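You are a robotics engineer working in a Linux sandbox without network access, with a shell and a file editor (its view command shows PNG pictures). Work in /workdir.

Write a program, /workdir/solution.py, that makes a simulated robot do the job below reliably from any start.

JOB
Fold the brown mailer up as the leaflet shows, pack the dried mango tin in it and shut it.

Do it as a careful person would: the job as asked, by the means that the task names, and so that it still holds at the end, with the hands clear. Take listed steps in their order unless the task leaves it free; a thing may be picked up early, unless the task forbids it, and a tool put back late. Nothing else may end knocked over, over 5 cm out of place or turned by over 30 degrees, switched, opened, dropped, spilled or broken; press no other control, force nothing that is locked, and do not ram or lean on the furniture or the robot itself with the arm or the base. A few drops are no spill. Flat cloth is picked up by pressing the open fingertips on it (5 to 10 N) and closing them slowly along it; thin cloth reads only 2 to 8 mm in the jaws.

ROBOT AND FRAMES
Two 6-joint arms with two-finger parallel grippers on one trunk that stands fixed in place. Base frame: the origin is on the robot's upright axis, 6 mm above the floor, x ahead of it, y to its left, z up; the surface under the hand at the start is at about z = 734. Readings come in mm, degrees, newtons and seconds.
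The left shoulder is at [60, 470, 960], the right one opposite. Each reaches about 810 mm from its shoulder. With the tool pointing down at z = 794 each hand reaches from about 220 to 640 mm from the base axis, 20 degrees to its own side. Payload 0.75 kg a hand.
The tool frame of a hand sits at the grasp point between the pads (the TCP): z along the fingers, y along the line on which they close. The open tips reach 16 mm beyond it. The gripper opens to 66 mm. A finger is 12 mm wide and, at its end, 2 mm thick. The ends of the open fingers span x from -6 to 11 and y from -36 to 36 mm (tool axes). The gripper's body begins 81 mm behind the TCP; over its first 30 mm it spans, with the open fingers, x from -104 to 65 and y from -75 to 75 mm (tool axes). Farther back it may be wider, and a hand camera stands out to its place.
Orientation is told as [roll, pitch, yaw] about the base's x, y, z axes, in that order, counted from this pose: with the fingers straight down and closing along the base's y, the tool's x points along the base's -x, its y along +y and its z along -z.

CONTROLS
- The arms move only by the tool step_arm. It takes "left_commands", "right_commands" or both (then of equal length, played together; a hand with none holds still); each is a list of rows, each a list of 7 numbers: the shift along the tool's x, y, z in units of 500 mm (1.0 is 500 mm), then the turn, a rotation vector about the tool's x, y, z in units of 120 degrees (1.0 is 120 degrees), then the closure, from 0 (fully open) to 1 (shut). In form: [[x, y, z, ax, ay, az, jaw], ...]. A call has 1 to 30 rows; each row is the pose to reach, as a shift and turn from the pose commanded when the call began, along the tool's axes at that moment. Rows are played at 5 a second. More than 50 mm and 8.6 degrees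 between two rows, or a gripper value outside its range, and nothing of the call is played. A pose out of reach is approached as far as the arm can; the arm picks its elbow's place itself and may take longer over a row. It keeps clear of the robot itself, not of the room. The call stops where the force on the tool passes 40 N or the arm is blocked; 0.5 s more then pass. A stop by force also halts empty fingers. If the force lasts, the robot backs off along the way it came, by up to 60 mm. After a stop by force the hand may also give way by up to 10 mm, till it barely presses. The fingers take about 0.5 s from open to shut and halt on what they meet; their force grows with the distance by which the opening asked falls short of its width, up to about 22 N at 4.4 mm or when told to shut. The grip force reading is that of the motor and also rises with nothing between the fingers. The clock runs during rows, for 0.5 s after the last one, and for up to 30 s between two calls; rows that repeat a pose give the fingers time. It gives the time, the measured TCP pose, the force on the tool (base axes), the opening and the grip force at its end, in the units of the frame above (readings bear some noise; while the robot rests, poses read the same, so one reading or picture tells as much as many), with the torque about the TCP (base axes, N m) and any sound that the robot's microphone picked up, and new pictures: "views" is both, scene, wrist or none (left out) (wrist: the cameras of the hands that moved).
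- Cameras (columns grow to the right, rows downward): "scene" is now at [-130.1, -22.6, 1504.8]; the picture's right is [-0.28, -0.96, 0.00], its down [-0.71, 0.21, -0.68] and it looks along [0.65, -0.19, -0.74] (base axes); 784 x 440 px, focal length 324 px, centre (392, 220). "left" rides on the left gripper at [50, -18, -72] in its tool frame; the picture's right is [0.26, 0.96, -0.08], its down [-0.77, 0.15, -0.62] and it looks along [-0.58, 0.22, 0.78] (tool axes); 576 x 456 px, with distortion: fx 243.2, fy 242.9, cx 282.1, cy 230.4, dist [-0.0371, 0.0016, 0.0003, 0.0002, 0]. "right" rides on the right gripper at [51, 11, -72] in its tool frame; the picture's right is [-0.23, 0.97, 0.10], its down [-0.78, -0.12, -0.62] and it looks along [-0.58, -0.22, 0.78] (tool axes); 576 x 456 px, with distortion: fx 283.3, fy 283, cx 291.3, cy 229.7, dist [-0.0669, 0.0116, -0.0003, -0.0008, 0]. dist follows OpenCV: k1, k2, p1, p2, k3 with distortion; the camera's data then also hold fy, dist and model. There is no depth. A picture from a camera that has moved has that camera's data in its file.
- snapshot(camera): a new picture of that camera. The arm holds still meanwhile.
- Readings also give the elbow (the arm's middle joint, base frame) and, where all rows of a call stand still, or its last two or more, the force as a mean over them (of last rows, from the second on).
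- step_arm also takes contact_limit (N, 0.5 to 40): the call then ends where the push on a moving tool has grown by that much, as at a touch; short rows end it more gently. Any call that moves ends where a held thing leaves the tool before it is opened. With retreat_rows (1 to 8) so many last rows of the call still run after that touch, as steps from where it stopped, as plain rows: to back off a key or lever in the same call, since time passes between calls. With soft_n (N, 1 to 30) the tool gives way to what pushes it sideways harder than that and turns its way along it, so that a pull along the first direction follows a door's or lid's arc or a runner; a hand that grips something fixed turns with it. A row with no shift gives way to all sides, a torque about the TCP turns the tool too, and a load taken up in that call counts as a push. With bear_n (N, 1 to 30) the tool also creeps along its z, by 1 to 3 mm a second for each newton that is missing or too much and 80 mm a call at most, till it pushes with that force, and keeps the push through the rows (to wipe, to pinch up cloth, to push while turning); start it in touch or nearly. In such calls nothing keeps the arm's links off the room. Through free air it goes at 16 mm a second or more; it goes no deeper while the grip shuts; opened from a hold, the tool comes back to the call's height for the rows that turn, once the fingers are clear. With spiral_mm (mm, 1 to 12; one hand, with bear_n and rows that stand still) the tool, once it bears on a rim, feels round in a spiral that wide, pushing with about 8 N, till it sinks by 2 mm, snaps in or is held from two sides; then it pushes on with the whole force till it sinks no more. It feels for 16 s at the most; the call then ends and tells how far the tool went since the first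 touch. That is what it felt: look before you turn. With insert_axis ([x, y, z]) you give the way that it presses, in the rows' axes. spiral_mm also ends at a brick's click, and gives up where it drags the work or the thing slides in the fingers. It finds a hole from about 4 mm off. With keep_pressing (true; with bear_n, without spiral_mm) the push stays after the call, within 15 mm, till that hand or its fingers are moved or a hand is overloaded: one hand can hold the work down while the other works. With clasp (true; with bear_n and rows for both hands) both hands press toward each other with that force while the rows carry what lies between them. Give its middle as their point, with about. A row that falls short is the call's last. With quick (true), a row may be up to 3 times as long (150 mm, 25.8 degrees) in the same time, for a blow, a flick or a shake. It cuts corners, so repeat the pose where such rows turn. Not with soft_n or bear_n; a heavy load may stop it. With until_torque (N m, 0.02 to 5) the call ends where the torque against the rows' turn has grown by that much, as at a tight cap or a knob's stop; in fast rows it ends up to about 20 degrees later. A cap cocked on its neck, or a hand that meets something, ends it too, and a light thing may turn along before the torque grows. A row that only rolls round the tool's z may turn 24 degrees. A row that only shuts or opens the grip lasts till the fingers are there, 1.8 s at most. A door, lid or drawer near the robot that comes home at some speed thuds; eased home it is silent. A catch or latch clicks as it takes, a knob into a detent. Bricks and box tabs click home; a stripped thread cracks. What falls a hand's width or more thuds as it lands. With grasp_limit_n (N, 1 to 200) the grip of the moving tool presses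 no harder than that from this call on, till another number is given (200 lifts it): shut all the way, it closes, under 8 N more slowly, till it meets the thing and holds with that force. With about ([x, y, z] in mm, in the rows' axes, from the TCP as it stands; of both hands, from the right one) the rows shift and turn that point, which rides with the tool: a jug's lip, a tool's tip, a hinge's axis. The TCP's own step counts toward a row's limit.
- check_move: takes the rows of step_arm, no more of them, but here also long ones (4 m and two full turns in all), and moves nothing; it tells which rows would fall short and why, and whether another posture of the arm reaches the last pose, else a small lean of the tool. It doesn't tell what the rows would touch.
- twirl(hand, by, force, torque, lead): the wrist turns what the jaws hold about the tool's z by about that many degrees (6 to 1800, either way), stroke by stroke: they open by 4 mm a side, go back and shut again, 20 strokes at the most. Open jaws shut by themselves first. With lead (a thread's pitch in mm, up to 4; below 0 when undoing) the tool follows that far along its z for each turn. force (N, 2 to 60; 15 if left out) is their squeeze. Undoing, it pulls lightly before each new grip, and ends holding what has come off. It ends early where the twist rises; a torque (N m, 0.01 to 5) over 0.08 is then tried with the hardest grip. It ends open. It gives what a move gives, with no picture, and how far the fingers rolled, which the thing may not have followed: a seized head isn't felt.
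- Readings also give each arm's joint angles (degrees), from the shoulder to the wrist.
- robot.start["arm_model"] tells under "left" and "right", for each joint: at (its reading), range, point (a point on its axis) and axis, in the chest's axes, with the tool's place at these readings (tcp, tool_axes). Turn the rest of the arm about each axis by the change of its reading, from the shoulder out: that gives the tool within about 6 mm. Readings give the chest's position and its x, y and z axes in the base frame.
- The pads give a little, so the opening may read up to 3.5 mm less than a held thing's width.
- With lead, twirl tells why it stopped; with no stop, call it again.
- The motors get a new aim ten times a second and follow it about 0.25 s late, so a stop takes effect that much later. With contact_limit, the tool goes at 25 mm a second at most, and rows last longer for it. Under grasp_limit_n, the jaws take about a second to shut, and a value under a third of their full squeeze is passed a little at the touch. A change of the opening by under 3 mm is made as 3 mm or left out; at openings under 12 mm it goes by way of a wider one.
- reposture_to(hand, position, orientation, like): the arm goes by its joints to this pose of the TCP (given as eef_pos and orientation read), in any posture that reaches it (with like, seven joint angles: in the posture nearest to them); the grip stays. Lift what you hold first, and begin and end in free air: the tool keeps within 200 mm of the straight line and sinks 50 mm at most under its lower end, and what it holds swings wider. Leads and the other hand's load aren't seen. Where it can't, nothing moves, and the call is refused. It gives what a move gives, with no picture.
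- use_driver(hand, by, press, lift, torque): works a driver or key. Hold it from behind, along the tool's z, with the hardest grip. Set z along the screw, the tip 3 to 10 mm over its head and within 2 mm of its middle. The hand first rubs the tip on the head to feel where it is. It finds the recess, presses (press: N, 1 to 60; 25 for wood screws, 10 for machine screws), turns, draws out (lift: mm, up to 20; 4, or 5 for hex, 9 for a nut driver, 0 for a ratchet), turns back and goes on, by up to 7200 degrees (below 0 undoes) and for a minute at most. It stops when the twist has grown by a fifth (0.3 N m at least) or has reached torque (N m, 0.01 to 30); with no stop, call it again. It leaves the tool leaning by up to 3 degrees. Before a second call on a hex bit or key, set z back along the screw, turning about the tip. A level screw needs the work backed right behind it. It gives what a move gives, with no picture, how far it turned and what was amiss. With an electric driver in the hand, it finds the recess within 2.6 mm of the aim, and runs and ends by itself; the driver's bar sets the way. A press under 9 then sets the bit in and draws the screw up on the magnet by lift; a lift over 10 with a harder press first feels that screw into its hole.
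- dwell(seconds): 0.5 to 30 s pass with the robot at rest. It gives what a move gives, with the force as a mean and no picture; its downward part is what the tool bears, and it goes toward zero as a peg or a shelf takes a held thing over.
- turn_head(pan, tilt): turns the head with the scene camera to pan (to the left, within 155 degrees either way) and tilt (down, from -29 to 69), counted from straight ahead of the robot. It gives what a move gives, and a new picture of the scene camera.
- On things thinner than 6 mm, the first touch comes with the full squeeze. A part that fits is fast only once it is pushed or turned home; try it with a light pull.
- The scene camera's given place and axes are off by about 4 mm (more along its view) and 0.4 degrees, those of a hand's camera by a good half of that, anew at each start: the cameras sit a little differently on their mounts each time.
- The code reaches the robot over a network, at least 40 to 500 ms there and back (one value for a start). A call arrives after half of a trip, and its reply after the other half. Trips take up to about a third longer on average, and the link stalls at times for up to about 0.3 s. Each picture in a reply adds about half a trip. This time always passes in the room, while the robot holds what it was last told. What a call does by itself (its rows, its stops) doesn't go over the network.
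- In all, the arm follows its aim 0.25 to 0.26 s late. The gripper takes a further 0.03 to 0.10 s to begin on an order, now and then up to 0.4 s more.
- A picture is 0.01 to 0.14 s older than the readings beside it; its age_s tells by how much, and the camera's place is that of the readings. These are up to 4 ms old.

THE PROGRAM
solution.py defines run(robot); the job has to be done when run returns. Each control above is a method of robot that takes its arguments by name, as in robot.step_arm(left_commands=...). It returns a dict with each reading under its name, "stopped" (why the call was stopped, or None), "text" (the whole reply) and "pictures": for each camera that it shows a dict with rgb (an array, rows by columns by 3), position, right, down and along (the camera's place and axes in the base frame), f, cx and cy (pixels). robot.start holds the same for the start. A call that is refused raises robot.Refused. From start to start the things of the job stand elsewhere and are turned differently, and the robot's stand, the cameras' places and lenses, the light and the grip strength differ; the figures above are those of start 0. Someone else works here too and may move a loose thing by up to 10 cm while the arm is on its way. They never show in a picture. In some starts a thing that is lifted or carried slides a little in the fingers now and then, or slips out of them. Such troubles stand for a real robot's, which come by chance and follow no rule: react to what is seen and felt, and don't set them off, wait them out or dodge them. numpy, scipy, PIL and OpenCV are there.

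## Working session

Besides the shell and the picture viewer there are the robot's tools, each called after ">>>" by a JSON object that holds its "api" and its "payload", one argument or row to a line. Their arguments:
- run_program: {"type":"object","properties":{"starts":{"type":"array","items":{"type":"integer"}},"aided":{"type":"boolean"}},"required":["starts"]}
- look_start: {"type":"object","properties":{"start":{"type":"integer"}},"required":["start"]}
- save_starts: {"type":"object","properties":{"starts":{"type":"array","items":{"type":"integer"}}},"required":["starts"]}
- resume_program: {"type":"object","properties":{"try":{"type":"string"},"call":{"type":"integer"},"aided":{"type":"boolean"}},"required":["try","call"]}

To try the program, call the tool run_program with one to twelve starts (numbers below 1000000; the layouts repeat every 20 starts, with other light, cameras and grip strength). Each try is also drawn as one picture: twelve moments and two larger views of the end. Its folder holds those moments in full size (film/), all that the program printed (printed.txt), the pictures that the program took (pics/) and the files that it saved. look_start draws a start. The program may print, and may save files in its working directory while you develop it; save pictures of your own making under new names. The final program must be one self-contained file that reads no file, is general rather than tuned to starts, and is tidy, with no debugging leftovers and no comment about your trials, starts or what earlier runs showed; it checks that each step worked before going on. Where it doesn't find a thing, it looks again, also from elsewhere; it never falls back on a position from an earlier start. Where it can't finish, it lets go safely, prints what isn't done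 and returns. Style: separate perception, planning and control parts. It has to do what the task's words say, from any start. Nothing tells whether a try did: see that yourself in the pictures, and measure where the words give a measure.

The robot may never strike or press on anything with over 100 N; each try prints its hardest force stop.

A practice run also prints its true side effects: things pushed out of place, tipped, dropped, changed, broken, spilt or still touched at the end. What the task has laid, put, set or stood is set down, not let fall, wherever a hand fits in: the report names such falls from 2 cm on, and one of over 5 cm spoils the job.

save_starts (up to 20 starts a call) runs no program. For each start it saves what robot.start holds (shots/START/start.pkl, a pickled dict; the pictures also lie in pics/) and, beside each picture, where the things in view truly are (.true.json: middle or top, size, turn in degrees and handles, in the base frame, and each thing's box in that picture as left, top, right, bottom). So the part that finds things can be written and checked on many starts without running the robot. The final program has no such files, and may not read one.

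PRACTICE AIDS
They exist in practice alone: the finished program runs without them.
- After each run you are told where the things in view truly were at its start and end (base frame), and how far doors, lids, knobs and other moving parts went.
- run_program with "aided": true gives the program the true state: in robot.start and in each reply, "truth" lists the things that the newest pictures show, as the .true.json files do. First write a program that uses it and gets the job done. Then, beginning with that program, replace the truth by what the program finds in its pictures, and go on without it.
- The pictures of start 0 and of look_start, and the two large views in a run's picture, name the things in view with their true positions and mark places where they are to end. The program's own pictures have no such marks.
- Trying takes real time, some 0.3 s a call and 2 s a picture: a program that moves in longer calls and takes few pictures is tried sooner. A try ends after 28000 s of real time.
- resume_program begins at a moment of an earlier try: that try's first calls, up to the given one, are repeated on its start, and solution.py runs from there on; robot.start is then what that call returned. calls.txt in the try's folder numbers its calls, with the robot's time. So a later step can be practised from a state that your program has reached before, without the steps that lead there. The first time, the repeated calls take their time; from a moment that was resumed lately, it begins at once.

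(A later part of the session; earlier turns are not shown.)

```bash
cd /workdir && wc -l src/*.py && cat src/70_job.py src/80_run.py
```

```text
    74 src/10_base.py
   155 src/20_mailer.py
    92 src/30_arm.py
   314 src/40_belief.py
   251 src/45_find.py
    67 src/47_eyes.py
   260 src/50_plan.py
   309 src/55_choose.py
   178 src/60_control.py
   484 src/70_job.py
    12 src/80_run.py
  2196 total
# ======================================================================================
# The job
# ======================================================================================
class Job:
    def __init__(self, robot):
        self.robot, self.belief = robot, Belief()
        self.arms, self.eyes, self.plan = Arms(robot, self.belief), Eyes(self.belief), Planner(self.belief)
        self.locked, self.parked, self.crosswise = set(), False, None

    @property
    def mailer(self):
        return self.belief.mailer

    def look(self, outcome=None):
        return self.eyes.track(self.arms.pictures(), outcome or {})

    def travel(self, goals, mailer=None):
        routes = {}
        for hand, goal in goals.items():
            other = OTHER[hand]
            obstacles = [body(other, goals.get(other, self.arms.aim(other))), self.plan.tin_points(), (mailer or self.mailer).surface()]
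            poses = self.plan.route(hand, self.arms.aim(hand), goal, np.vstack(obstacles))
            routes[hand] = [(self.arms.joints(hand, pose), pose.gap) for pose in poses]
        self.arms.swing(routes)

    def make_way(self, hand, poses):
        """Send the other hand to rest if this one would come near it in these poses."""
        other = OTHER[hand]
        if min(SIDE[hand] * (pose.p - self.arms.aim(other).p)[1] for pose in poses) < 165:
            self.travel({other: rest_pose(other)})

    def follow(self, paths, **options):
        """Move along paths that are given in the mailer's frame."""
        mailer = self.mailer
        self.arms.move({hand: [in_world(pose, mailer) for pose in path] for hand, path in paths.items()}, **options)

    def approach(self, poses):
        before = self.mailer
        self.travel({hand: in_world(pose, before) for hand, pose in poses.items()})
        self.look()
        if norm((self.mailer.state - before.state)[:4] * [1, 1, 0, 3]) > 20:
            raise Setback('the mailer has been moved')

    def touch_down(self, poses):
        self.approach({hand: shifted(pose, HOVER * Z) for hand, pose in poses.items()})
        self.arms.land({hand: in_world(pose, self.mailer) for hand, pose in poses.items()})
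        self.follow({hand: [pose._replace(push=pose.push / 2), pose] for hand, pose in poses.items()})

    def lift_off(self, hands, height=HOVER):
        self.arms.move({hand: [shifted(self.arms.aim(hand), rise * Z) for rise in (2, height)] for hand in hands})

    def search(self, find):
        """With the hands drawn back, look from one viewpoint after another till find succeeds on the pictures."""
        for k, (pan, tilt, ahead) in enumerate(VIEWPOINTS, 1):
            self.travel({hand: shifted(rest_pose(hand), ahead * X) for hand in HANDS})
            self.robot.turn_head(pan=pan, tilt=tilt)
            try:
                return find(self.arms.pictures())
            except Setback:
                if k == len(VIEWPOINTS):
                    raise
            finally:
                if pan:
                    self.robot.turn_head(pan=0, tilt=VIEWPOINTS[0][1])

    def survey(self):
        for hand in HANDS:
            find_fingers(View(hand, self.robot.start, self.belief), self.belief, self.robot.start)
        self.search(self.eyes.survey)
        self.crosswise = self.plan.crosswise_station()

    def find_tin(self):
        try:
            self.eyes.locate_tin(self.arms.pictures())
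        except Setback:
            self.search(self.eyes.locate_tin)

    def pick_tin(self, hand, flip, lean, goal):
        place = self.belief.tin
        self.make_way(hand, [tin_grip(hand, spot, self.belief.x[2], lean) for spot in (place, goal)])
        self.travel({hand: shifted(tin_grip(hand, place + flip * Z, self.belief.x[2], lean), 50 * Z)})
        for _ in range(3):
            self.eyes.locate_tin(self.arms.pictures())
            if self.belief.tin is None or norm(miss := wrap(self.belief.tin - place, np.array([1e4, 1e4, 180]))) > 30:
                raise Setback('the tin has been moved')
            self.belief.tin = place = place + miss
            grip = tin_grip(hand, place + flip * Z, self.belief.x[2], lean)
            self.arms.move({hand: [shifted(grip, 40 * Z)]})
            if norm(miss) < 4:
                break
        self.grasp_tin(hand, grip)
        if place[0] < TIN_CLEAR_OF_DECK - 8:
            self.draw_tin_out(hand, shifted(self.arms.aim(hand), (TIN_CLEAR_OF_DECK - place[0]) * X))

    def grasp_tin(self, hand, grip):
        self.belief.tin = None
        self.arms.move({hand: [grip]}, stride=8)
        if self.arms.actual(hand).p[2] > grip.p[2] + 8:
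            raise Setback('a finger came down on the tin')
        self.arms.move({hand: [grip._replace(gap=0)]}, pause=2)
        if not self.holds_tin(hand):
            raise Setback('the tin is not in the fingers')

    def draw_tin_out(self, hand, pose):
        """Slide the tin from under the robot's deck before it is lifted."""
        for force in (4, 9, 15):
            self.arms.move({hand: [pose._replace(push=force * X)]}, stride=6)
            if self.arms.actual(hand).p[0] > pose.p[0] - 8:
                return
        raise Setback('the tin is stuck under the deck')

    def holds_tin(self, hand):
        return self.arms.aim(hand).gap < 50 < self.arms.actual(hand).gap < 60

    def park_tin(self):
        place = self.plan.parking([(self.crosswise, crosswise_trials)] + self.plan.lengthwise_stations())
        self.parked = place is None
        if self.parked:
            return
        _, hand, flip, lean = self.plan.tin_grips([self.belief.tin, place])
        self.pick_tin(hand, flip, lean, place)
        down = tin_grip(hand, place + flip * Z, self.belief.x[2], lean)._replace(gap=0)
        self.carry(hand, self.plan.detour(hand, shifted(self.arms.aim(hand), 16 * Z), shifted(down, 16 * Z)), stride=20)
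        self.set_tin_down(hand, down)
        self.belief.tin, self.parked = place, True

    def set_tin_down(self, hand, pose):
        self.arms.move({hand: [pose._replace(push=-6 * Z)]}, stride=6)
        self.arms.move({hand: [pose._replace(gap=OPEN)]}, pause=2)
        self.arms.move({hand: [shifted(self.arms.aim(hand), 50 * Z)]}, stride=12)

    def drag_blank(self):
        spots, states = self.plan.drag(self.crosswise)
        own = self.mailer.unplaced()
        self.touch_down({hand: Pose(spot, self.mailer.axes.T @ drag_pose(hand, own, spot).R, 0, -12 * Z)
                         for hand, spot in spots.items()})
        self.arms.move(drag_paths(spots, [self.mailer.placed(*state.origin[:2], state.yaw) for state in states]), stride=15)
        self.belief.reset([0, 1, 3], states[-1].place, [8, 8, 4])
        self.lift_off(spots)

    def work(self, hand, path, holder, **options):
        self.follow({hand: path, OTHER[hand]: braced(holder, path)}, **options)

    def prise_lid(self):
        """With the other hand holding the blank down, prise the flat lid up so that it stays off the table."""
        hand = hand_at(self.mailer, Y)
        for attempt, (lean, force) in enumerate(((18, 8), (22, 8), (14, 9), (20, 10))):
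            slide, lift, leave = prise_paths(hand, lean, force)
            if attempt:
                self.touch_down({hand: slide[0]})
                holder = in_mailer(self.arms.aim(OTHER[hand]), self.mailer)
            else:
                holder = self.plan.holder(OTHER[hand], [(0, 10)], [self.mailer], slide + lift[-1:])
                self.touch_down({hand: slide[0], OTHER[hand]: holder})
            for path, stride in ((slide[1:], 3), (lift, 10), (leave, 25)):
                self.work(hand, path, holder, stride=stride)
            self.belief.loosen(5, 2)
            self.look(LID_UP)
            if lid_height(self.mailer) > LID_CLEAR:
                break
        self.lift_off(HANDS)

    def bend_lid(self):
        """Bend the lid up by its tuck, which is creased or juts out beyond the table."""
        hand = hand_at(self.mailer, Y)
        path = bending_path(hand, self.mailer, *((186, -9) if self.mailer['tuck'] < 30 else (148, 3)))
        holder = self.plan.holder(OTHER[hand], [(0, 10)], [self.mailer], path)
        self.travel({hand: in_world(shifted(path[0], 25 * Z), self.mailer)})
        self.touch_down({OTHER[hand]: holder})
        self.work(hand, path, holder, stride=6)
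        self.lift_off([OTHER[hand]])

    def crease_tuck(self):
        flat = self.mailer.bent({'back': 0, 'lid': 0})
        hinge = Hinge(flat, 'tuck', 0)
        hand = hand_at(self.mailer, Y)
        fold = fold_path(hand, hinge, 33, 25, 125, gap=40)
        holder = self.plan.holder(OTHER[hand], [LID_MIDDLE[:2]], [flat.bent({'tuck': 125})], fold[::2])
        self.approach({hand: spatula(hand, Y, hinge.at(65, 15)), OTHER[hand]: shifted(holder, 50 * Z)})
        self.follow({hand: [spatula(hand, Y, hinge.at(radius, 0) + 7 * Z) for radius in (60, 32)]}, stride=12)
        self.follow({OTHER[hand]: [shifted(holder, 0), holder]}, stride=10)
        self.work(hand, fold, holder, stride=4)
        self.work(hand, [spatula(hand, Y, hinge.at(33, 80, 2)), spatula(hand, Y, hinge.at(70, 25))], holder)
        self.lift_off([OTHER[hand]], 50)

    def raise_walls(self):
        hinges = [Hinge(FLAT, name, 24) for name in ('front', 'back')]
        (front, back), (a, b) = hinges, [hand_at(self.mailer, hinge.out) for hinge in hinges]
        if self.mailer['back'] < 40:
            path = [spatula(a, -Y, front.at(radius, 0) + 3 * Z) for radius in (68, 46)] + fold_path(a, front, 45, 12, 26, gap=OPEN)
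            path += fold_path(a, front, 41, 45, 130, gap=40) + overfold_path(a, front)[:1]
            holder = self.plan.holder(b, [(24, 18)], [self.mailer.bent({'front': angle}) for angle in (90, 140)], path[::2])
            self.travel({a: in_world(shifted(path[0], 12 * Z), self.mailer)})
            seesaw = self.plan.holder(b, [(24, 128)], [self.mailer], path[:1])
            self.touch_down({b: seesaw})
            self.follow({a: path[:2]}, stride=6)
            self.follow({b: [shifted(seesaw, 30 * Z), shifted(holder, HOVER * Z), shifted(holder, 0), holder]}, stride=12)
            self.work(a, path[2:], holder, stride=3.5)
            self.belief.expect({'front': EARS_TOUCH}, 3)
            self.lift_off([b])
            path = chain_path(b, self.mailer)
            self.travel({b: in_world(shifted(path[0], HOVER * Z), self.mailer)})
            self.follow({b: path}, stride=10)
            self.belief.expect({'front': 141, 'back': 98, 'lid': 10}, 4.5)
            self.belief.expect({('front ear', side): -12 for side in (-1, 1)}, 4.5)
            self.belief.loosen(8, 3)
            self.look()
            self.follow({b: fold_path(b, back, WALL_RADIUS, 100, EARS_TOUCH)}, stride=3.5)
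        else:
            self.approach({hand: spatula(hand, hinge.out, hinge.at(110, 15), AJAR) for hand, hinge in zip((a, b), hinges)})
            self.follow({hand: fold_path(hand, hinge, WALL_RADIUS, 60, EARS_TOUCH) for hand, hinge in zip((a, b), hinges)}, stride=3.5)
        self.follow({hand: overfold_path(hand, hinge) for hand, hinge in zip((a, b), hinges)}, stride=2, pause=8)
        self.follow({hand: [spatula(hand, hinge.out, hinge.at(radius, angle, 3), AJAR) for radius, angle in ((37, 125), (37, 90), (60, 35), (110, 20))]
                     for hand, hinge in zip((a, b), hinges)})

    def pinch_front(self, hand, lean):
        self.approach({hand: shifted(wall_pinch(hand, self.mailer, lean), 45 * Z)._replace(gap=40)})
        pinch = wall_pinch(hand, self.mailer, lean)
        self.follow({hand: [pinch._replace(gap=40), pinch]}, stride=10, pause=2)
        if not .5 < self.arms.actual(hand).gap < 6:
            raise Setback('the front wall is not in the fingers')
        return pinch

    def place_tray(self, goal):
        """Slide and turn the mailer by its front wall."""
        def grips(hand, lean):
            pinch, start = wall_pinch(hand, self.mailer, lean), self.mailer
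            return [in_world(pinch, start.placed(*(start.origin + (goal.origin - start.origin) * share)[:2],
                                                 start.yaw + wrap(goal.yaw - start.yaw) * share))
                    for share in np.linspace(0, 1, 7)]

        hand, lean = min(product(HANDS, (10, 0, 20, -10)), key=lambda way: self.plan.effort(way[0], grips(*way)))
        self.make_way(hand, grips(hand, lean))
        self.pinch_front(hand, lean)
        path = grips(hand, lean)
        self.arms.move({hand: path + [path[-1]._replace(gap=40)]}, stride=10, twist=4)
        self.lift_off([hand], 45)
        self.belief.reset([0, 1, 3], goal.place, [8, 8, 4])

    def turn_tray(self):
        self.place_tray(self.plan.station(self.mailer.placed(0, 0, -90), partial(ear_trials, EARS[0]), self.plan.tin_points())[1])

    def fold_ear(self, ear):
        hand = hand_at(self.mailer, ear[1] * X)
        path = ear_path(hand, self.mailer, ear)
        holder = self.plan.holder(OTHER[hand], [(-25 * ear[1], -10)], [self.mailer], path[-3:])
        self.travel({hand: in_world(path[0], self.mailer)})
        self.touch_down({OTHER[hand]: holder})
        self.work(hand, ear_path(hand, self.mailer, ear)[:-1], holder, stride=5)
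        self.work(hand, ear_path(hand, self.mailer, ear)[-1:], holder, stride=10)
        self.lift_off([OTHER[hand]], 60)

    def loosen_side(self, side):
        hand = hand_at(self.mailer, side * X)
        path = loosen_path(hand, side)
        self.travel({hand: in_world(shifted(path[0], 10 * Z), self.mailer)})
        pinch = self.pinch_front(OTHER[hand], 10)
        self.follow({OTHER[hand]: [tilted(pinch, side)], hand: path[:1]}, stride=8)
        self.follow({hand: path[1:2]}, stride=10)
        self.follow({OTHER[hand]: [pinch, pinch._replace(push=-HOLD * Z)], hand: path[1:3]}, stride=8)
        self.work(hand, path[3:], pinch._replace(push=-HOLD * Z), stride=6)
        self.follow({OTHER[hand]: [pinch, pinch._replace(gap=40)]})
        self.lift_off([OTHER[hand]], 45)

    def roll_side(self, side):
        hand = hand_at(self.mailer, side * X)
        other = OTHER[hand]
        self.approach({hand: shifted(standing_path(hand, self.mailer, side)[0], 10 * Z),
                       other: clamp_path(other, self.mailer, -side)[0]})
        *clamp, firm, easy, free, away = [in_world(pose, self.mailer) for pose in clamp_path(other, self.mailer, -side)]
        self.arms.move({other: clamp + [firm]}, stride=5)
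        self.belief.loosen(5, 4)
        self.look({'back': 91})
        tip, roll, rock, stroke, leave = rolling_paths(hand, side)
        self.arms.clicks = 0
        self.work(hand, standing_path(hand, self.mailer, side), in_mailer(firm, self.mailer), stride=7)
        self.work(hand, tip, in_mailer(firm, self.mailer), stride=4, twist=3)
        self.arms.move({other: [easy]})
        self.belief.expect({('front ear', side): 89, ('back ear', side): 89}, 1.5)
        self.belief.expect({('outer', side): 87, ('top', side): 76, ('inner', side): self.mailer['inner', side] + 8}, 4.5)
        self.belief.loosen(10, 7)
        self.look()
        for path in (roll, rock, rock):
            self.work(hand, path, in_mailer(easy, self.mailer), stride=4, twist=3, pause=2)
            if closed := 7 < self.arms.actual(hand).gap < 11:
                break
        if closed:
            self.follow({hand: stroke}, stride=1.5, grasp_limit_n=10)
            self.follow({hand: stroke[-1:]}, pause=3, grasp_limit_n=6)
        self.arms.move({other: [free, away, shifted(away, 40 * SIDE[other] * Y)]}, stride=12)
        if not closed:
            raise Setback('the side wall does not close round its ears')
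        self.follow({hand: leave}, stride=10, grasp_limit_n=200)

    def seat_side(self, side):
        hand = hand_at(self.mailer, side * X)
        path = seat_path(hand, side)
        self.approach({hand: path[0]})
        self.follow({hand: path}, stride=6, pause=6)
        self.lift_off([hand])
        if not self.arms.clicks:
            raise Setback('the tabs do not click into their slots')
        self.locked.add(side)

    def fold_wing(self, side):
        hand = hand_at(self.mailer, side * X)
        landing, holder = prop_path(OTHER[hand], -side)
        self.travel({hand: in_world(shifted(wing_path(hand, self.mailer, side)[0][0], 15 * side * X), self.mailer)})
        self.touch_down({OTHER[hand]: landing})
        self.follow({OTHER[hand]: [holder]}, twist=3)
        self.belief.expect({'lid': min(self.mailer['lid'], -20)}, 4.5)
        self.look()
        sweep, leave = wing_path(hand, self.mailer, side)
        self.work(hand, sweep, holder, stride=5)
        self.work(hand, leave, holder, stride=12)
        self.follow({OTHER[hand]: [landing]}, twist=4)
        self.lift_off([OTHER[hand]], 65)

    def carry(self, hand, path, **options):
        self.follow({hand: path}, laden=True, **options)
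        if not self.holds_tin(hand):
            raise Setback('the tin has slipped from the fingers')

    def pack_tin(self):
        box = self.mailer.place
        (_, hand, flip, lean), way = min((self.plan.tin_grips([self.belief.tin, box + way * Z]), way) for way in (0, 180))
        self.pick_tin(hand, flip, lean, box)
        held = shifted(self.arms.aim(hand), 16 * Z)
        path = packing_path(tray_grip(hand, self.mailer, way + flip, lean), np.sign(self.mailer.local(held.p)[0]))
        self.put_tin_in(hand, self.plan.detour(hand, held, in_world(path[0], self.mailer)) + path[1:2], path)

    def straighten_tin(self):
        """Take the tin from where it has come to lie in or on the tray, and put it in properly."""
        pose = self.belief.tin_at_tray
        hand, grip = self.plan.packing_grip(pose)
        take = stray_grip(grip, pose)
        self.belief.tin_at_tray = None
        self.make_way(hand, [in_world(take, self.mailer)])
        self.approach({hand: shifted(take, -50 * take.R[:, 2])})
        self.grasp_tin(hand, in_world(take, self.mailer))
        path = packing_path(grip, -SIDE[hand])
        self.put_tin_in(hand, [shifted(take, 60 * Z)._replace(gap=0)], path)

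    def put_tin_in(self, hand, way, path):
        """Carry the tin this way to above the tray and down the path; if that fails, set it down beside the tray."""
        try:
            self.carry(hand, way + path[2:3], stride=20)
            self.look()
            self.carry(hand, path[2:], stride=8)
            if self.arms.actual(hand).p[2] > self.mailer.world(path[-1].p)[2] + 15:
                raise Setback('the tin does not go down into the tray')
        except Setback:
            if 50 < self.arms.actual(hand).gap < 60:
                inside = abs(self.mailer.local(self.arms.actual(hand).p)[0]) < 30
                self.carry(hand, path[2 * inside:0:-1] + path[1::-1], stride=12)
                self.set_tin_down(hand, shifted(self.arms.aim(hand), -16 * Z))
            raise
        self.follow({hand: [path[-1]._replace(gap=63, push=0 * Z)]}, pause=2)
        self.follow({hand: [pose._replace(gap=63) for pose in path[-2:0:-1]]}, stride=12)

    def shut_lid(self):
        hand = min(HANDS, key=lambda hand: self.plan.effort(hand, [in_world(pose, self.mailer) for pose in shutting_path(hand, self.mailer)]))
        self.approach({hand: shutting_path(hand, self.mailer)[0]})
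        path = shutting_path(hand, self.mailer)
        self.follow({hand: path[:-2]}, stride=4, twist=3)
        self.belief.loosen(4, 2)
        self.look({'lid': max(self.mailer['lid'], 45), 'tuck': 122})
        if self.mailer['lid'] < 30 or self.mailer['tuck'] < 100:
            raise Setback('the lid does not follow the fingers')
        self.follow({hand: path[-3:] + pressing_path(hand)}, stride=4, twist=3, pause=8)
        self.lift_off([hand], 40)

    def blank_lies_straight(self):
        present, best = (self.plan.cramp(state, crosswise_trials(state), NO_POINTS) for state in (self.mailer, self.crosswise))
        miss = remoteness(self.mailer, self.crosswise)
        return miss < 1 or miss < 25 and present < best + (120 if lid_height(self.mailer) > 10 else 15)

    def undone(self):
        """The steps that are still to do, in their order."""
        mailer = self.mailer
        faces_robot = abs(wrap(mailer.yaw + 90)) < 45
        if self.belief.tin is None and self.belief.tin_at_tray is None:
            yield Step('find the tin', self.find_tin)
        if not self.parked:
            yield Step('put the tin aside', self.park_tin)
        if min(mailer['front'], mailer['back']) < (40 if faces_robot else 62):
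            if mailer['front'] < 40 and not self.blank_lies_straight():
                yield Step('lay the blank straight', self.drag_blank)
            if mailer['tuck'] < 30 and mailer['back'] < 30:
                if lid_height(mailer) < LID_CLEAR:
                    yield Step('get the lid off the table', self.bend_lid if self.plan.overhang(mailer) > 0 else self.prise_lid, LID_UP)
                yield Step('crease the tuck', self.crease_tuck, {'tuck': 65})
            elif lid_height(mailer) < 11:
                yield Step('bend the lid up', self.bend_lid, LID_UP)
            yield Step('raise the front and back walls', self.raise_walls, WALLS_UP)
        if not faces_robot:
            yield Step('turn the tray to face the robot', self.turn_tray)
        for ear in EARS:
            if mailer[ear] < 68:
                yield Step(f'fold {called(*ear)} in', partial(self.fold_ear, ear), {ear: 88}, partial(ear_trials, ear))
        for side in sorted({-1, 1} - self.locked):
            name, panels = called('side', side), [('outer', side), ('top', side), ('inner', side)]
            if mailer['outer', side] < 5:
                yield Step(f'get {name} off the table', partial(self.loosen_side, side), dict(zip(panels, (12, 6, 6))),
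                           partial(side_trials, side))
            if mailer['outer', side] < 80:
                yield Step(f'roll {name} over', partial(self.roll_side, side), dict.fromkeys(['back'] + panels, 90),
                           partial(side_trials, side))
            yield Step(f'press {name} home', partial(self.seat_side, side))
        for side in (-1, 1):
            if mailer['wing', side] < 76:
                yield Step(f'fold {called("wing", side)}', partial(self.fold_wing, side), {('wing', side): 88},
                           partial(wing_trials, side))
        if self.belief.tin_at_tray is None:
            yield Step('pack the tin', self.pack_tin, trials=lid_trials)
        elif not lies_packed(self.belief.tin_at_tray):
            yield Step('lay the tin straight in the tray', self.straighten_tin)
        if mailer['lid'] < 85:
            yield Step('shut the lid', self.shut_lid, {'lid': 91, 'tuck': 89})

    def back_off(self):
        """Let go, and draw the fingers out the way they point."""
        for hand in HANDS:
            pose = self.arms.actual(hand)
            if pose.p[2] < self.belief.x[2] + 135:
                free = pose._replace(gap=OPEN if pose.gap > 1 else 0)
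                with suppress(Setback):
                    self.arms.move({hand: [free, shifted(free, 15 * Z - 50 * pose.R[:, 2])]}, stride=12, grasp_limit_n=200)

    def inspect(self, outcome):
        hoped = self.mailer.bent(outcome)
        focus = hoped.world(BLANK_MIDDLE * (hoped['back'] < 40)) * [1, .7, 1]
        for _ in range(3):
            try:
                self.travel({hand: watch_pose(hand, focus) for hand in HANDS}, hoped)
                break
            except Setback:
                self.back_off()
        self.belief.loosen(4, 2, 3)
        for side in self.locked:
            self.belief.expect(locked_side(side), .3)
        try:
            self.look(outcome)
        except Setback:
            self.belief.loosen(10, 5, 8)
            self.search(partial(self.eyes.track, outcome=outcome))

    def complete(self):
        tries = Counter()
        while step := next(self.undone(), None):
            tries[step.name] += 1
            if tries[step.name] > ATTEMPTS:
                return
            self.attempt(step)

    def attempt(self, step):
        if step.trials and (goal := self.plan.roomier_station(step.trials)):
            self.attempt(Step(f'make room to {step.name}', partial(self.place_tray, goal)))
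        try:
            step.action()
        except Setback as setback:
            print(f'Trying to {step.name}: {setback}.')
            self.back_off()
        self.inspect(step.outcome)


ATTEMPTS = 12
VIEWPOINTS = [(0, 52, 0), (-25, 48, 90), (25, 48, -30), (0, 60, 160)]
LID_CLEAR = 17.
Step = namedtuple('Step', 'name action outcome trials', defaults=({}, None))


def lid_height(mailer):
    return Hinge(mailer, 'tuck', 0).centre[2]


def locked_side(side):
    return dict.fromkeys(['front', 'back'] + [(name, side) for name in ('front ear', 'back ear', 'outer', 'top', 'inner')], 90)


def called(part, side):
    return f'the {"left" if side < 0 else "right"} {part}'


def run(robot):
    job = Job(robot)
    try:
        job.survey()
        job.complete()
    except Setback as setback:
        print(f'Giving up: {setback}.')
        job.back_off()
    with suppress(Setback):
        job.travel({hand: rest_pose(hand) for hand in HANDS})
    undone = [step.name for step in job.undone()] if job.belief.site else ['find the mailer, and all that follows']
    print('Not done: ' + '; '.join(undone) + '.' if undone else 'The mailer is folded, packed and shut.')
```

```bash
cd /workdir && cat src/60_control.py && cat dev/mk.sh dev/full.py dev/drops.py dev/sub.py
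```

```text
# ======================================================================================
# Control
# ======================================================================================
JOINT_STIFFNESS = np.array([60, 275, 275, 78, 110, 10.4]) * 1000 * RAD
JOINT_SAG = np.array([0, -.38, .15, .15, -.2, 0])
JOINT_FRICTION = np.array([.08, .85, .33, .2, .2, .2])
FIRM_PUSH = 17.5
ROWS_PER_CALL, ROW_TURN = 30, 5.6


def tool_axes(orientation):
    return Rotation.from_euler('xyz', orientation, degrees=True).as_matrix() * [-1, 1, -1]


def read_joints(reply, hand):
    return np.delete(np.array(reply[hand + '_joint angles'], float), 2)


def blend(a, b, share):
    return Pose(a.p + (b.p - a.p) * share, turn(turn_between(a.R, b.R) * share) @ a.R,
                a.gap + (b.gap - a.gap) * share, a.push + (b.push - a.push) * share)


class Drive:
    """Turns the wanted joint angles of one soft arm into the rows that bring it there."""

    def __init__(self, hand, reply):
        self.hand, self.gap = hand, float(reply[hand + '_width'])
        self.anchor(reply)

    def anchor(self, reply):
        self.q, self.push = read_joints(reply, self.hand), np.zeros(3)
        self.sense = self.load = np.zeros(6)
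        self.sent = np.array(reply[self.hand + '_eef_pos'], float), tool_axes(reply[self.hand + '_orientation'])

    def realign(self, reply):
        """In free air the arm rests where it is wanted; if not, the robot holds another aim than the one sent."""
        q = read_joints(reply, self.hand)
        wanted, found = Chain(self.hand, self.q), Chain(self.hand, q)
        astray = norm(found.tip - wanted.tip) > 9 or norm(turn_between(wanted.R, found.R)) > 2.5
        if astray:
            aim = Chain(self.hand, q + JOINT_SAG + JOINT_FRICTION * self.sense)
            self.q, self.sent = q, (aim.tcp, aim.R)
        return astray

    def rows(self, steps):
        """Each joint is told to go farther by its sag, its share of the push and, unless it bears firmly, its friction."""
        (p, R), rows = self.sent, []
        for q, self.gap, self.push in steps:
            load = Chain(self.hand, q).levers @ self.push / JOINT_STIFFNESS
            self.sense = np.clip(self.sense + (q + load - self.q - self.load) / .06, -1, 1)
            self.sense *= norm(self.push) < FIRM_PUSH
            self.q, self.load = q, load
            aim = Chain(self.hand, q + JOINT_SAG + JOINT_FRICTION * self.sense + load)
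            self.sent = aim.tcp, aim.R
            rows.append(np.r_[(aim.tcp - p) @ R / 500, turn_between(R, aim.R) @ R / 120,
                              np.clip(1 - self.gap / OPEN, 0, 1)].tolist())
        return rows


class Arms:
    """Moves the true fingertips, as the belief places them."""

    def __init__(self, robot, belief):
        self.robot, self.belief, self.reply = robot, belief, robot.start
        self.drives = {hand: Drive(hand, robot.start) for hand in HANDS}
        self.clicks = 0

    def aim(self, hand):
        drive = self.drives[hand]
        return Pose(*self.belief.true_pose(hand, drive.q), drive.gap, drive.push)

    def actual(self, hand):
        return Pose(*self.belief.true_pose(hand, read_joints(self.reply, hand)), self.reply[hand + '_width'])

    def joints(self, hand, pose, near=None):
        """The joint readings at which the hand truly has this pose."""
        p, R = pose.p, pose.R
        for _ in range(3):
            q, spare = solve_joints(hand, p, R)
            if near is not None:
                q = min(q, flipped_wrist(q), key=lambda option: abs(option - near).sum())
            error = self.belief.arm_error(hand, q)
            p, R = pose.p - error[:3], turn(-error[3:]) @ pose.R
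        if spare < 0:
            raise Setback(f'out of reach of the {hand} arm')
        return q

    def move(self, paths, stride=30, twist=ROW_TURN, **options):
        """Go through poses on straight lines, the hands in step; stride and twist are per row."""
        poses = {hand: self.aim(hand) for hand in paths}
        joints = {hand: self.drives[hand].q for hand in paths}
        steps = {hand: [] for hand in paths}
        for k in range(max(map(len, paths.values()))):
            legs = {hand: (poses[hand], path[min(k, len(path) - 1)]) for hand, path in paths.items()}
            count = 1 + int(max(max(norm(b.p - a.p) / stride, norm(turn_between(a.R, b.R)) / twist,
                                    norm(b.push - a.push) / 4, abs(b.gap - a.gap) / 20)
                                for a, b in legs.values()))
            for (hand, (a, b)), i in product(legs.items(), range(count)):
                poses[hand] = pose = blend(a, b, (i + 1) / count)
                joints[hand] = self.joints(hand, pose, joints[hand])
                steps[hand].append((joints[hand], pose.gap, pose.push))
        self.play(steps, **options)

    def swing(self, routes, retries=2):
        """Go through free air by the joints; a route lists joint angles with openings."""
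        steps = {hand: [] for hand in routes}
        for hand, route in routes.items():
            q, gap = self.drives[hand].q, self.drives[hand].gap
            for goal, goal_gap in route:
                links = [Chain(hand, q + (goal - q) * share) for share in np.linspace(0, 1, 9)]
                count = 1 + int(8 * max(max(norm(b.tcp - a.tcp) / 32, norm(turn_between(a.R, b.R)) / ROW_TURN,
                                            abs(goal - q).max() / 120) for a, b in zip(links, links[1:])))
                steps[hand] += [(q + (goal - q) * share, gap + (goal_gap - gap) * share, np.zeros(3))
                                for share in np.arange(1, count + 1) / count]
                q, gap = goal, goal_gap
        self.play(steps)
        astray = {hand: route[-1:] for hand, route in routes.items() if self.drives[hand].realign(self.reply)}
        if astray and not retries:
            raise Setback('an arm does not arrive')
        if astray:
            self.swing(astray, retries - 1)

    def bears(self, hand):
        """Whether something holds the fingertips up from where the motors would take them."""
        drive = self.drives[hand]
        return Chain(hand, read_joints(self.reply, hand)).tip[2] - Chain(hand, drive.q + drive.load).tip[2] > 2.5

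    def land(self, poses):
        """Lower the fingertips till they bear on what lies at these poses, and learn their height from it."""
        depths = dict.fromkeys(poses, 4)
        while max(depths.values()) < 20:
            self.move({hand: [shifted(pose, -depths[hand] * Z)] for hand, pose in poses.items()}, stride=9)
            floating = [hand for hand in poses if not self.bears(hand)]
            if not floating:
                for hand, pose in poses.items():
                    if self.actual(hand).p[2] > pose.p[2] + 10:
                        raise Setback(f'the {hand} hand came down on something')
                for hand, height in [(hand, pose.p[2] - self.belief.x[2]) for hand, pose in poses.items()]:
                    self.belief.touch(hand, read_joints(self.reply, hand), height)
                return
            depths.update({hand: depths[hand] + 3 for hand in floating})
        raise Setback('the fingers found nothing to bear on')

    def pictures(self):
        self.play({hand: [(drive.q, drive.gap, drive.push)] for hand, drive in self.drives.items()}, views='both')
        return self.reply

    def play(self, steps, pause=0, laden=False, **options):
        """Send the steps in as few calls as may be, and carry on where a call ends early for a harmless reason."""
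        length = max(map(len, steps.values())) + pause
        steps = {hand: rows + rows[-1:] * (length - len(rows)) for hand, rows in steps.items()}
        first = 0
        while first < length:
            for hand, rows in steps.items():
                options[hand + '_commands'] = copy(self.drives[hand]).rows(rows[first:first + ROWS_PER_CALL])
            try:
                self.reply = self.robot.step_arm(**options)
            except self.robot.Refused as refusal:
                raise Setback(f'a move was refused ({refusal})') from refusal
            self.clicks += str(self.reply.get('heard')).count('click')
            reason = self.reply['stopped']
            short = re.search(r'out of reach.*?row (\d+).*?(?:short by ([\d.]+) mm|$)', self.reply['text'], re.M)
            last = re.search(r'row (\d+)', reason) if reason else short
            played = int(last.group(1)) if last else ROWS_PER_CALL
            for hand, rows in steps.items():
                self.drives[hand].rows(rows[first:first + played])
            wanted = {hand: (drive.q, drive.gap, drive.push) for hand, drive in self.drives.items()}
            for hand in HANDS if reason else ():
                self.drives[hand].anchor(self.reply)
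            first += played
            if reason and 'left the tool' in reason and not laden:
                self.play({hand: [(self.drives[hand].q * (1 - share) + q * share, gap, push * share) for share in (.25, .5, .75, 1)]
                           for hand, (q, gap, push) in wanted.items()})
            elif reason or short and float(short.group(2) or 99) > 9:
                raise Setback(f'the move was {reason or "out of reach"}')


#!/bin/bash
# usage: mk.sh [run call] < experiment
cd /workdir/dev; (cat ../src/*.py truth.py harness.py; if [ -n "$1" ]; then echo "RESUME=('$1',$2)"; else echo RESUME=None; fi; cat -) > ../solution.py; python3 -c "exec(open('../solution.py').read())"
ATTEMPTS=7
def main(j):
    if not RESUME: j.survey()
    j.complete()
    print('\nSTEP END',[s.name for s in j.undone()])
def tinnote(j):
    t=true_thing(TAP.last,'dried mango tin'); print('   TIN',t and (j.mailer.local(np.array(t['centre'])).round(),round(wrap(t['yaw']-j.mailer.yaw,180)),t['tilt']),j.belief.tin,j.belief.tin_at_tray)
def main(j):
    put=j.put_tin_in
    def drop(hand,way,path):
        if not DROPS: return put(hand,way,path)
        u=DROPS.pop(0); print('DROP',u)
        j.carry(hand,way+[blend(path[2],path[1],u/175)],stride=20)
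        j.arms.move({hand:[j.arms.aim(hand)._replace(gap=62)]},pause=3)
        raise Setback('dropped')
    j.put_tin_in=drop
    for k in range(24):
        s=next(j.undone())
        if 'shut' in s.name: break
        j.attempt(s); tinnote(j)
def sub(f,a,b):
    f='/workdir/src/'+[x for x in __import__('os').listdir('/workdir/src') if x.startswith(str(f))][0]
    s=open(f).read(); assert s.count(a)==1,(f,a,s.count(a)); open(f,'w').write(s.replace(a,b,1))
def redef(f,head,new):
    """replace the def/class that starts with head (incl. its indentation)"""
    import re
    f='/workdir/src/'+[x for x in __import__('os').listdir('/workdir/src') if x.startswith(str(f))][0]
    L=open(f).read().split('\n'); I=[i for i,l in enumerate(L) if l.startswith(head)]; assert len(I)==1,(head,I); i=I[0]
    ind=len(head)-len(head.lstrip()); j=i+1
    while j<len(L) and (not L[j].strip() or len(L[j])-len(L[j].lstrip())>ind): j+=1
    while not L[j-1].strip(): j-=1
    if not new:
        while j<len(L) and not L[j].strip(): j+=1
    open(f,'w').write('\n'.join(L[:i]+(new.strip('\n').split('\n') if new else [])+L[j:]))
```

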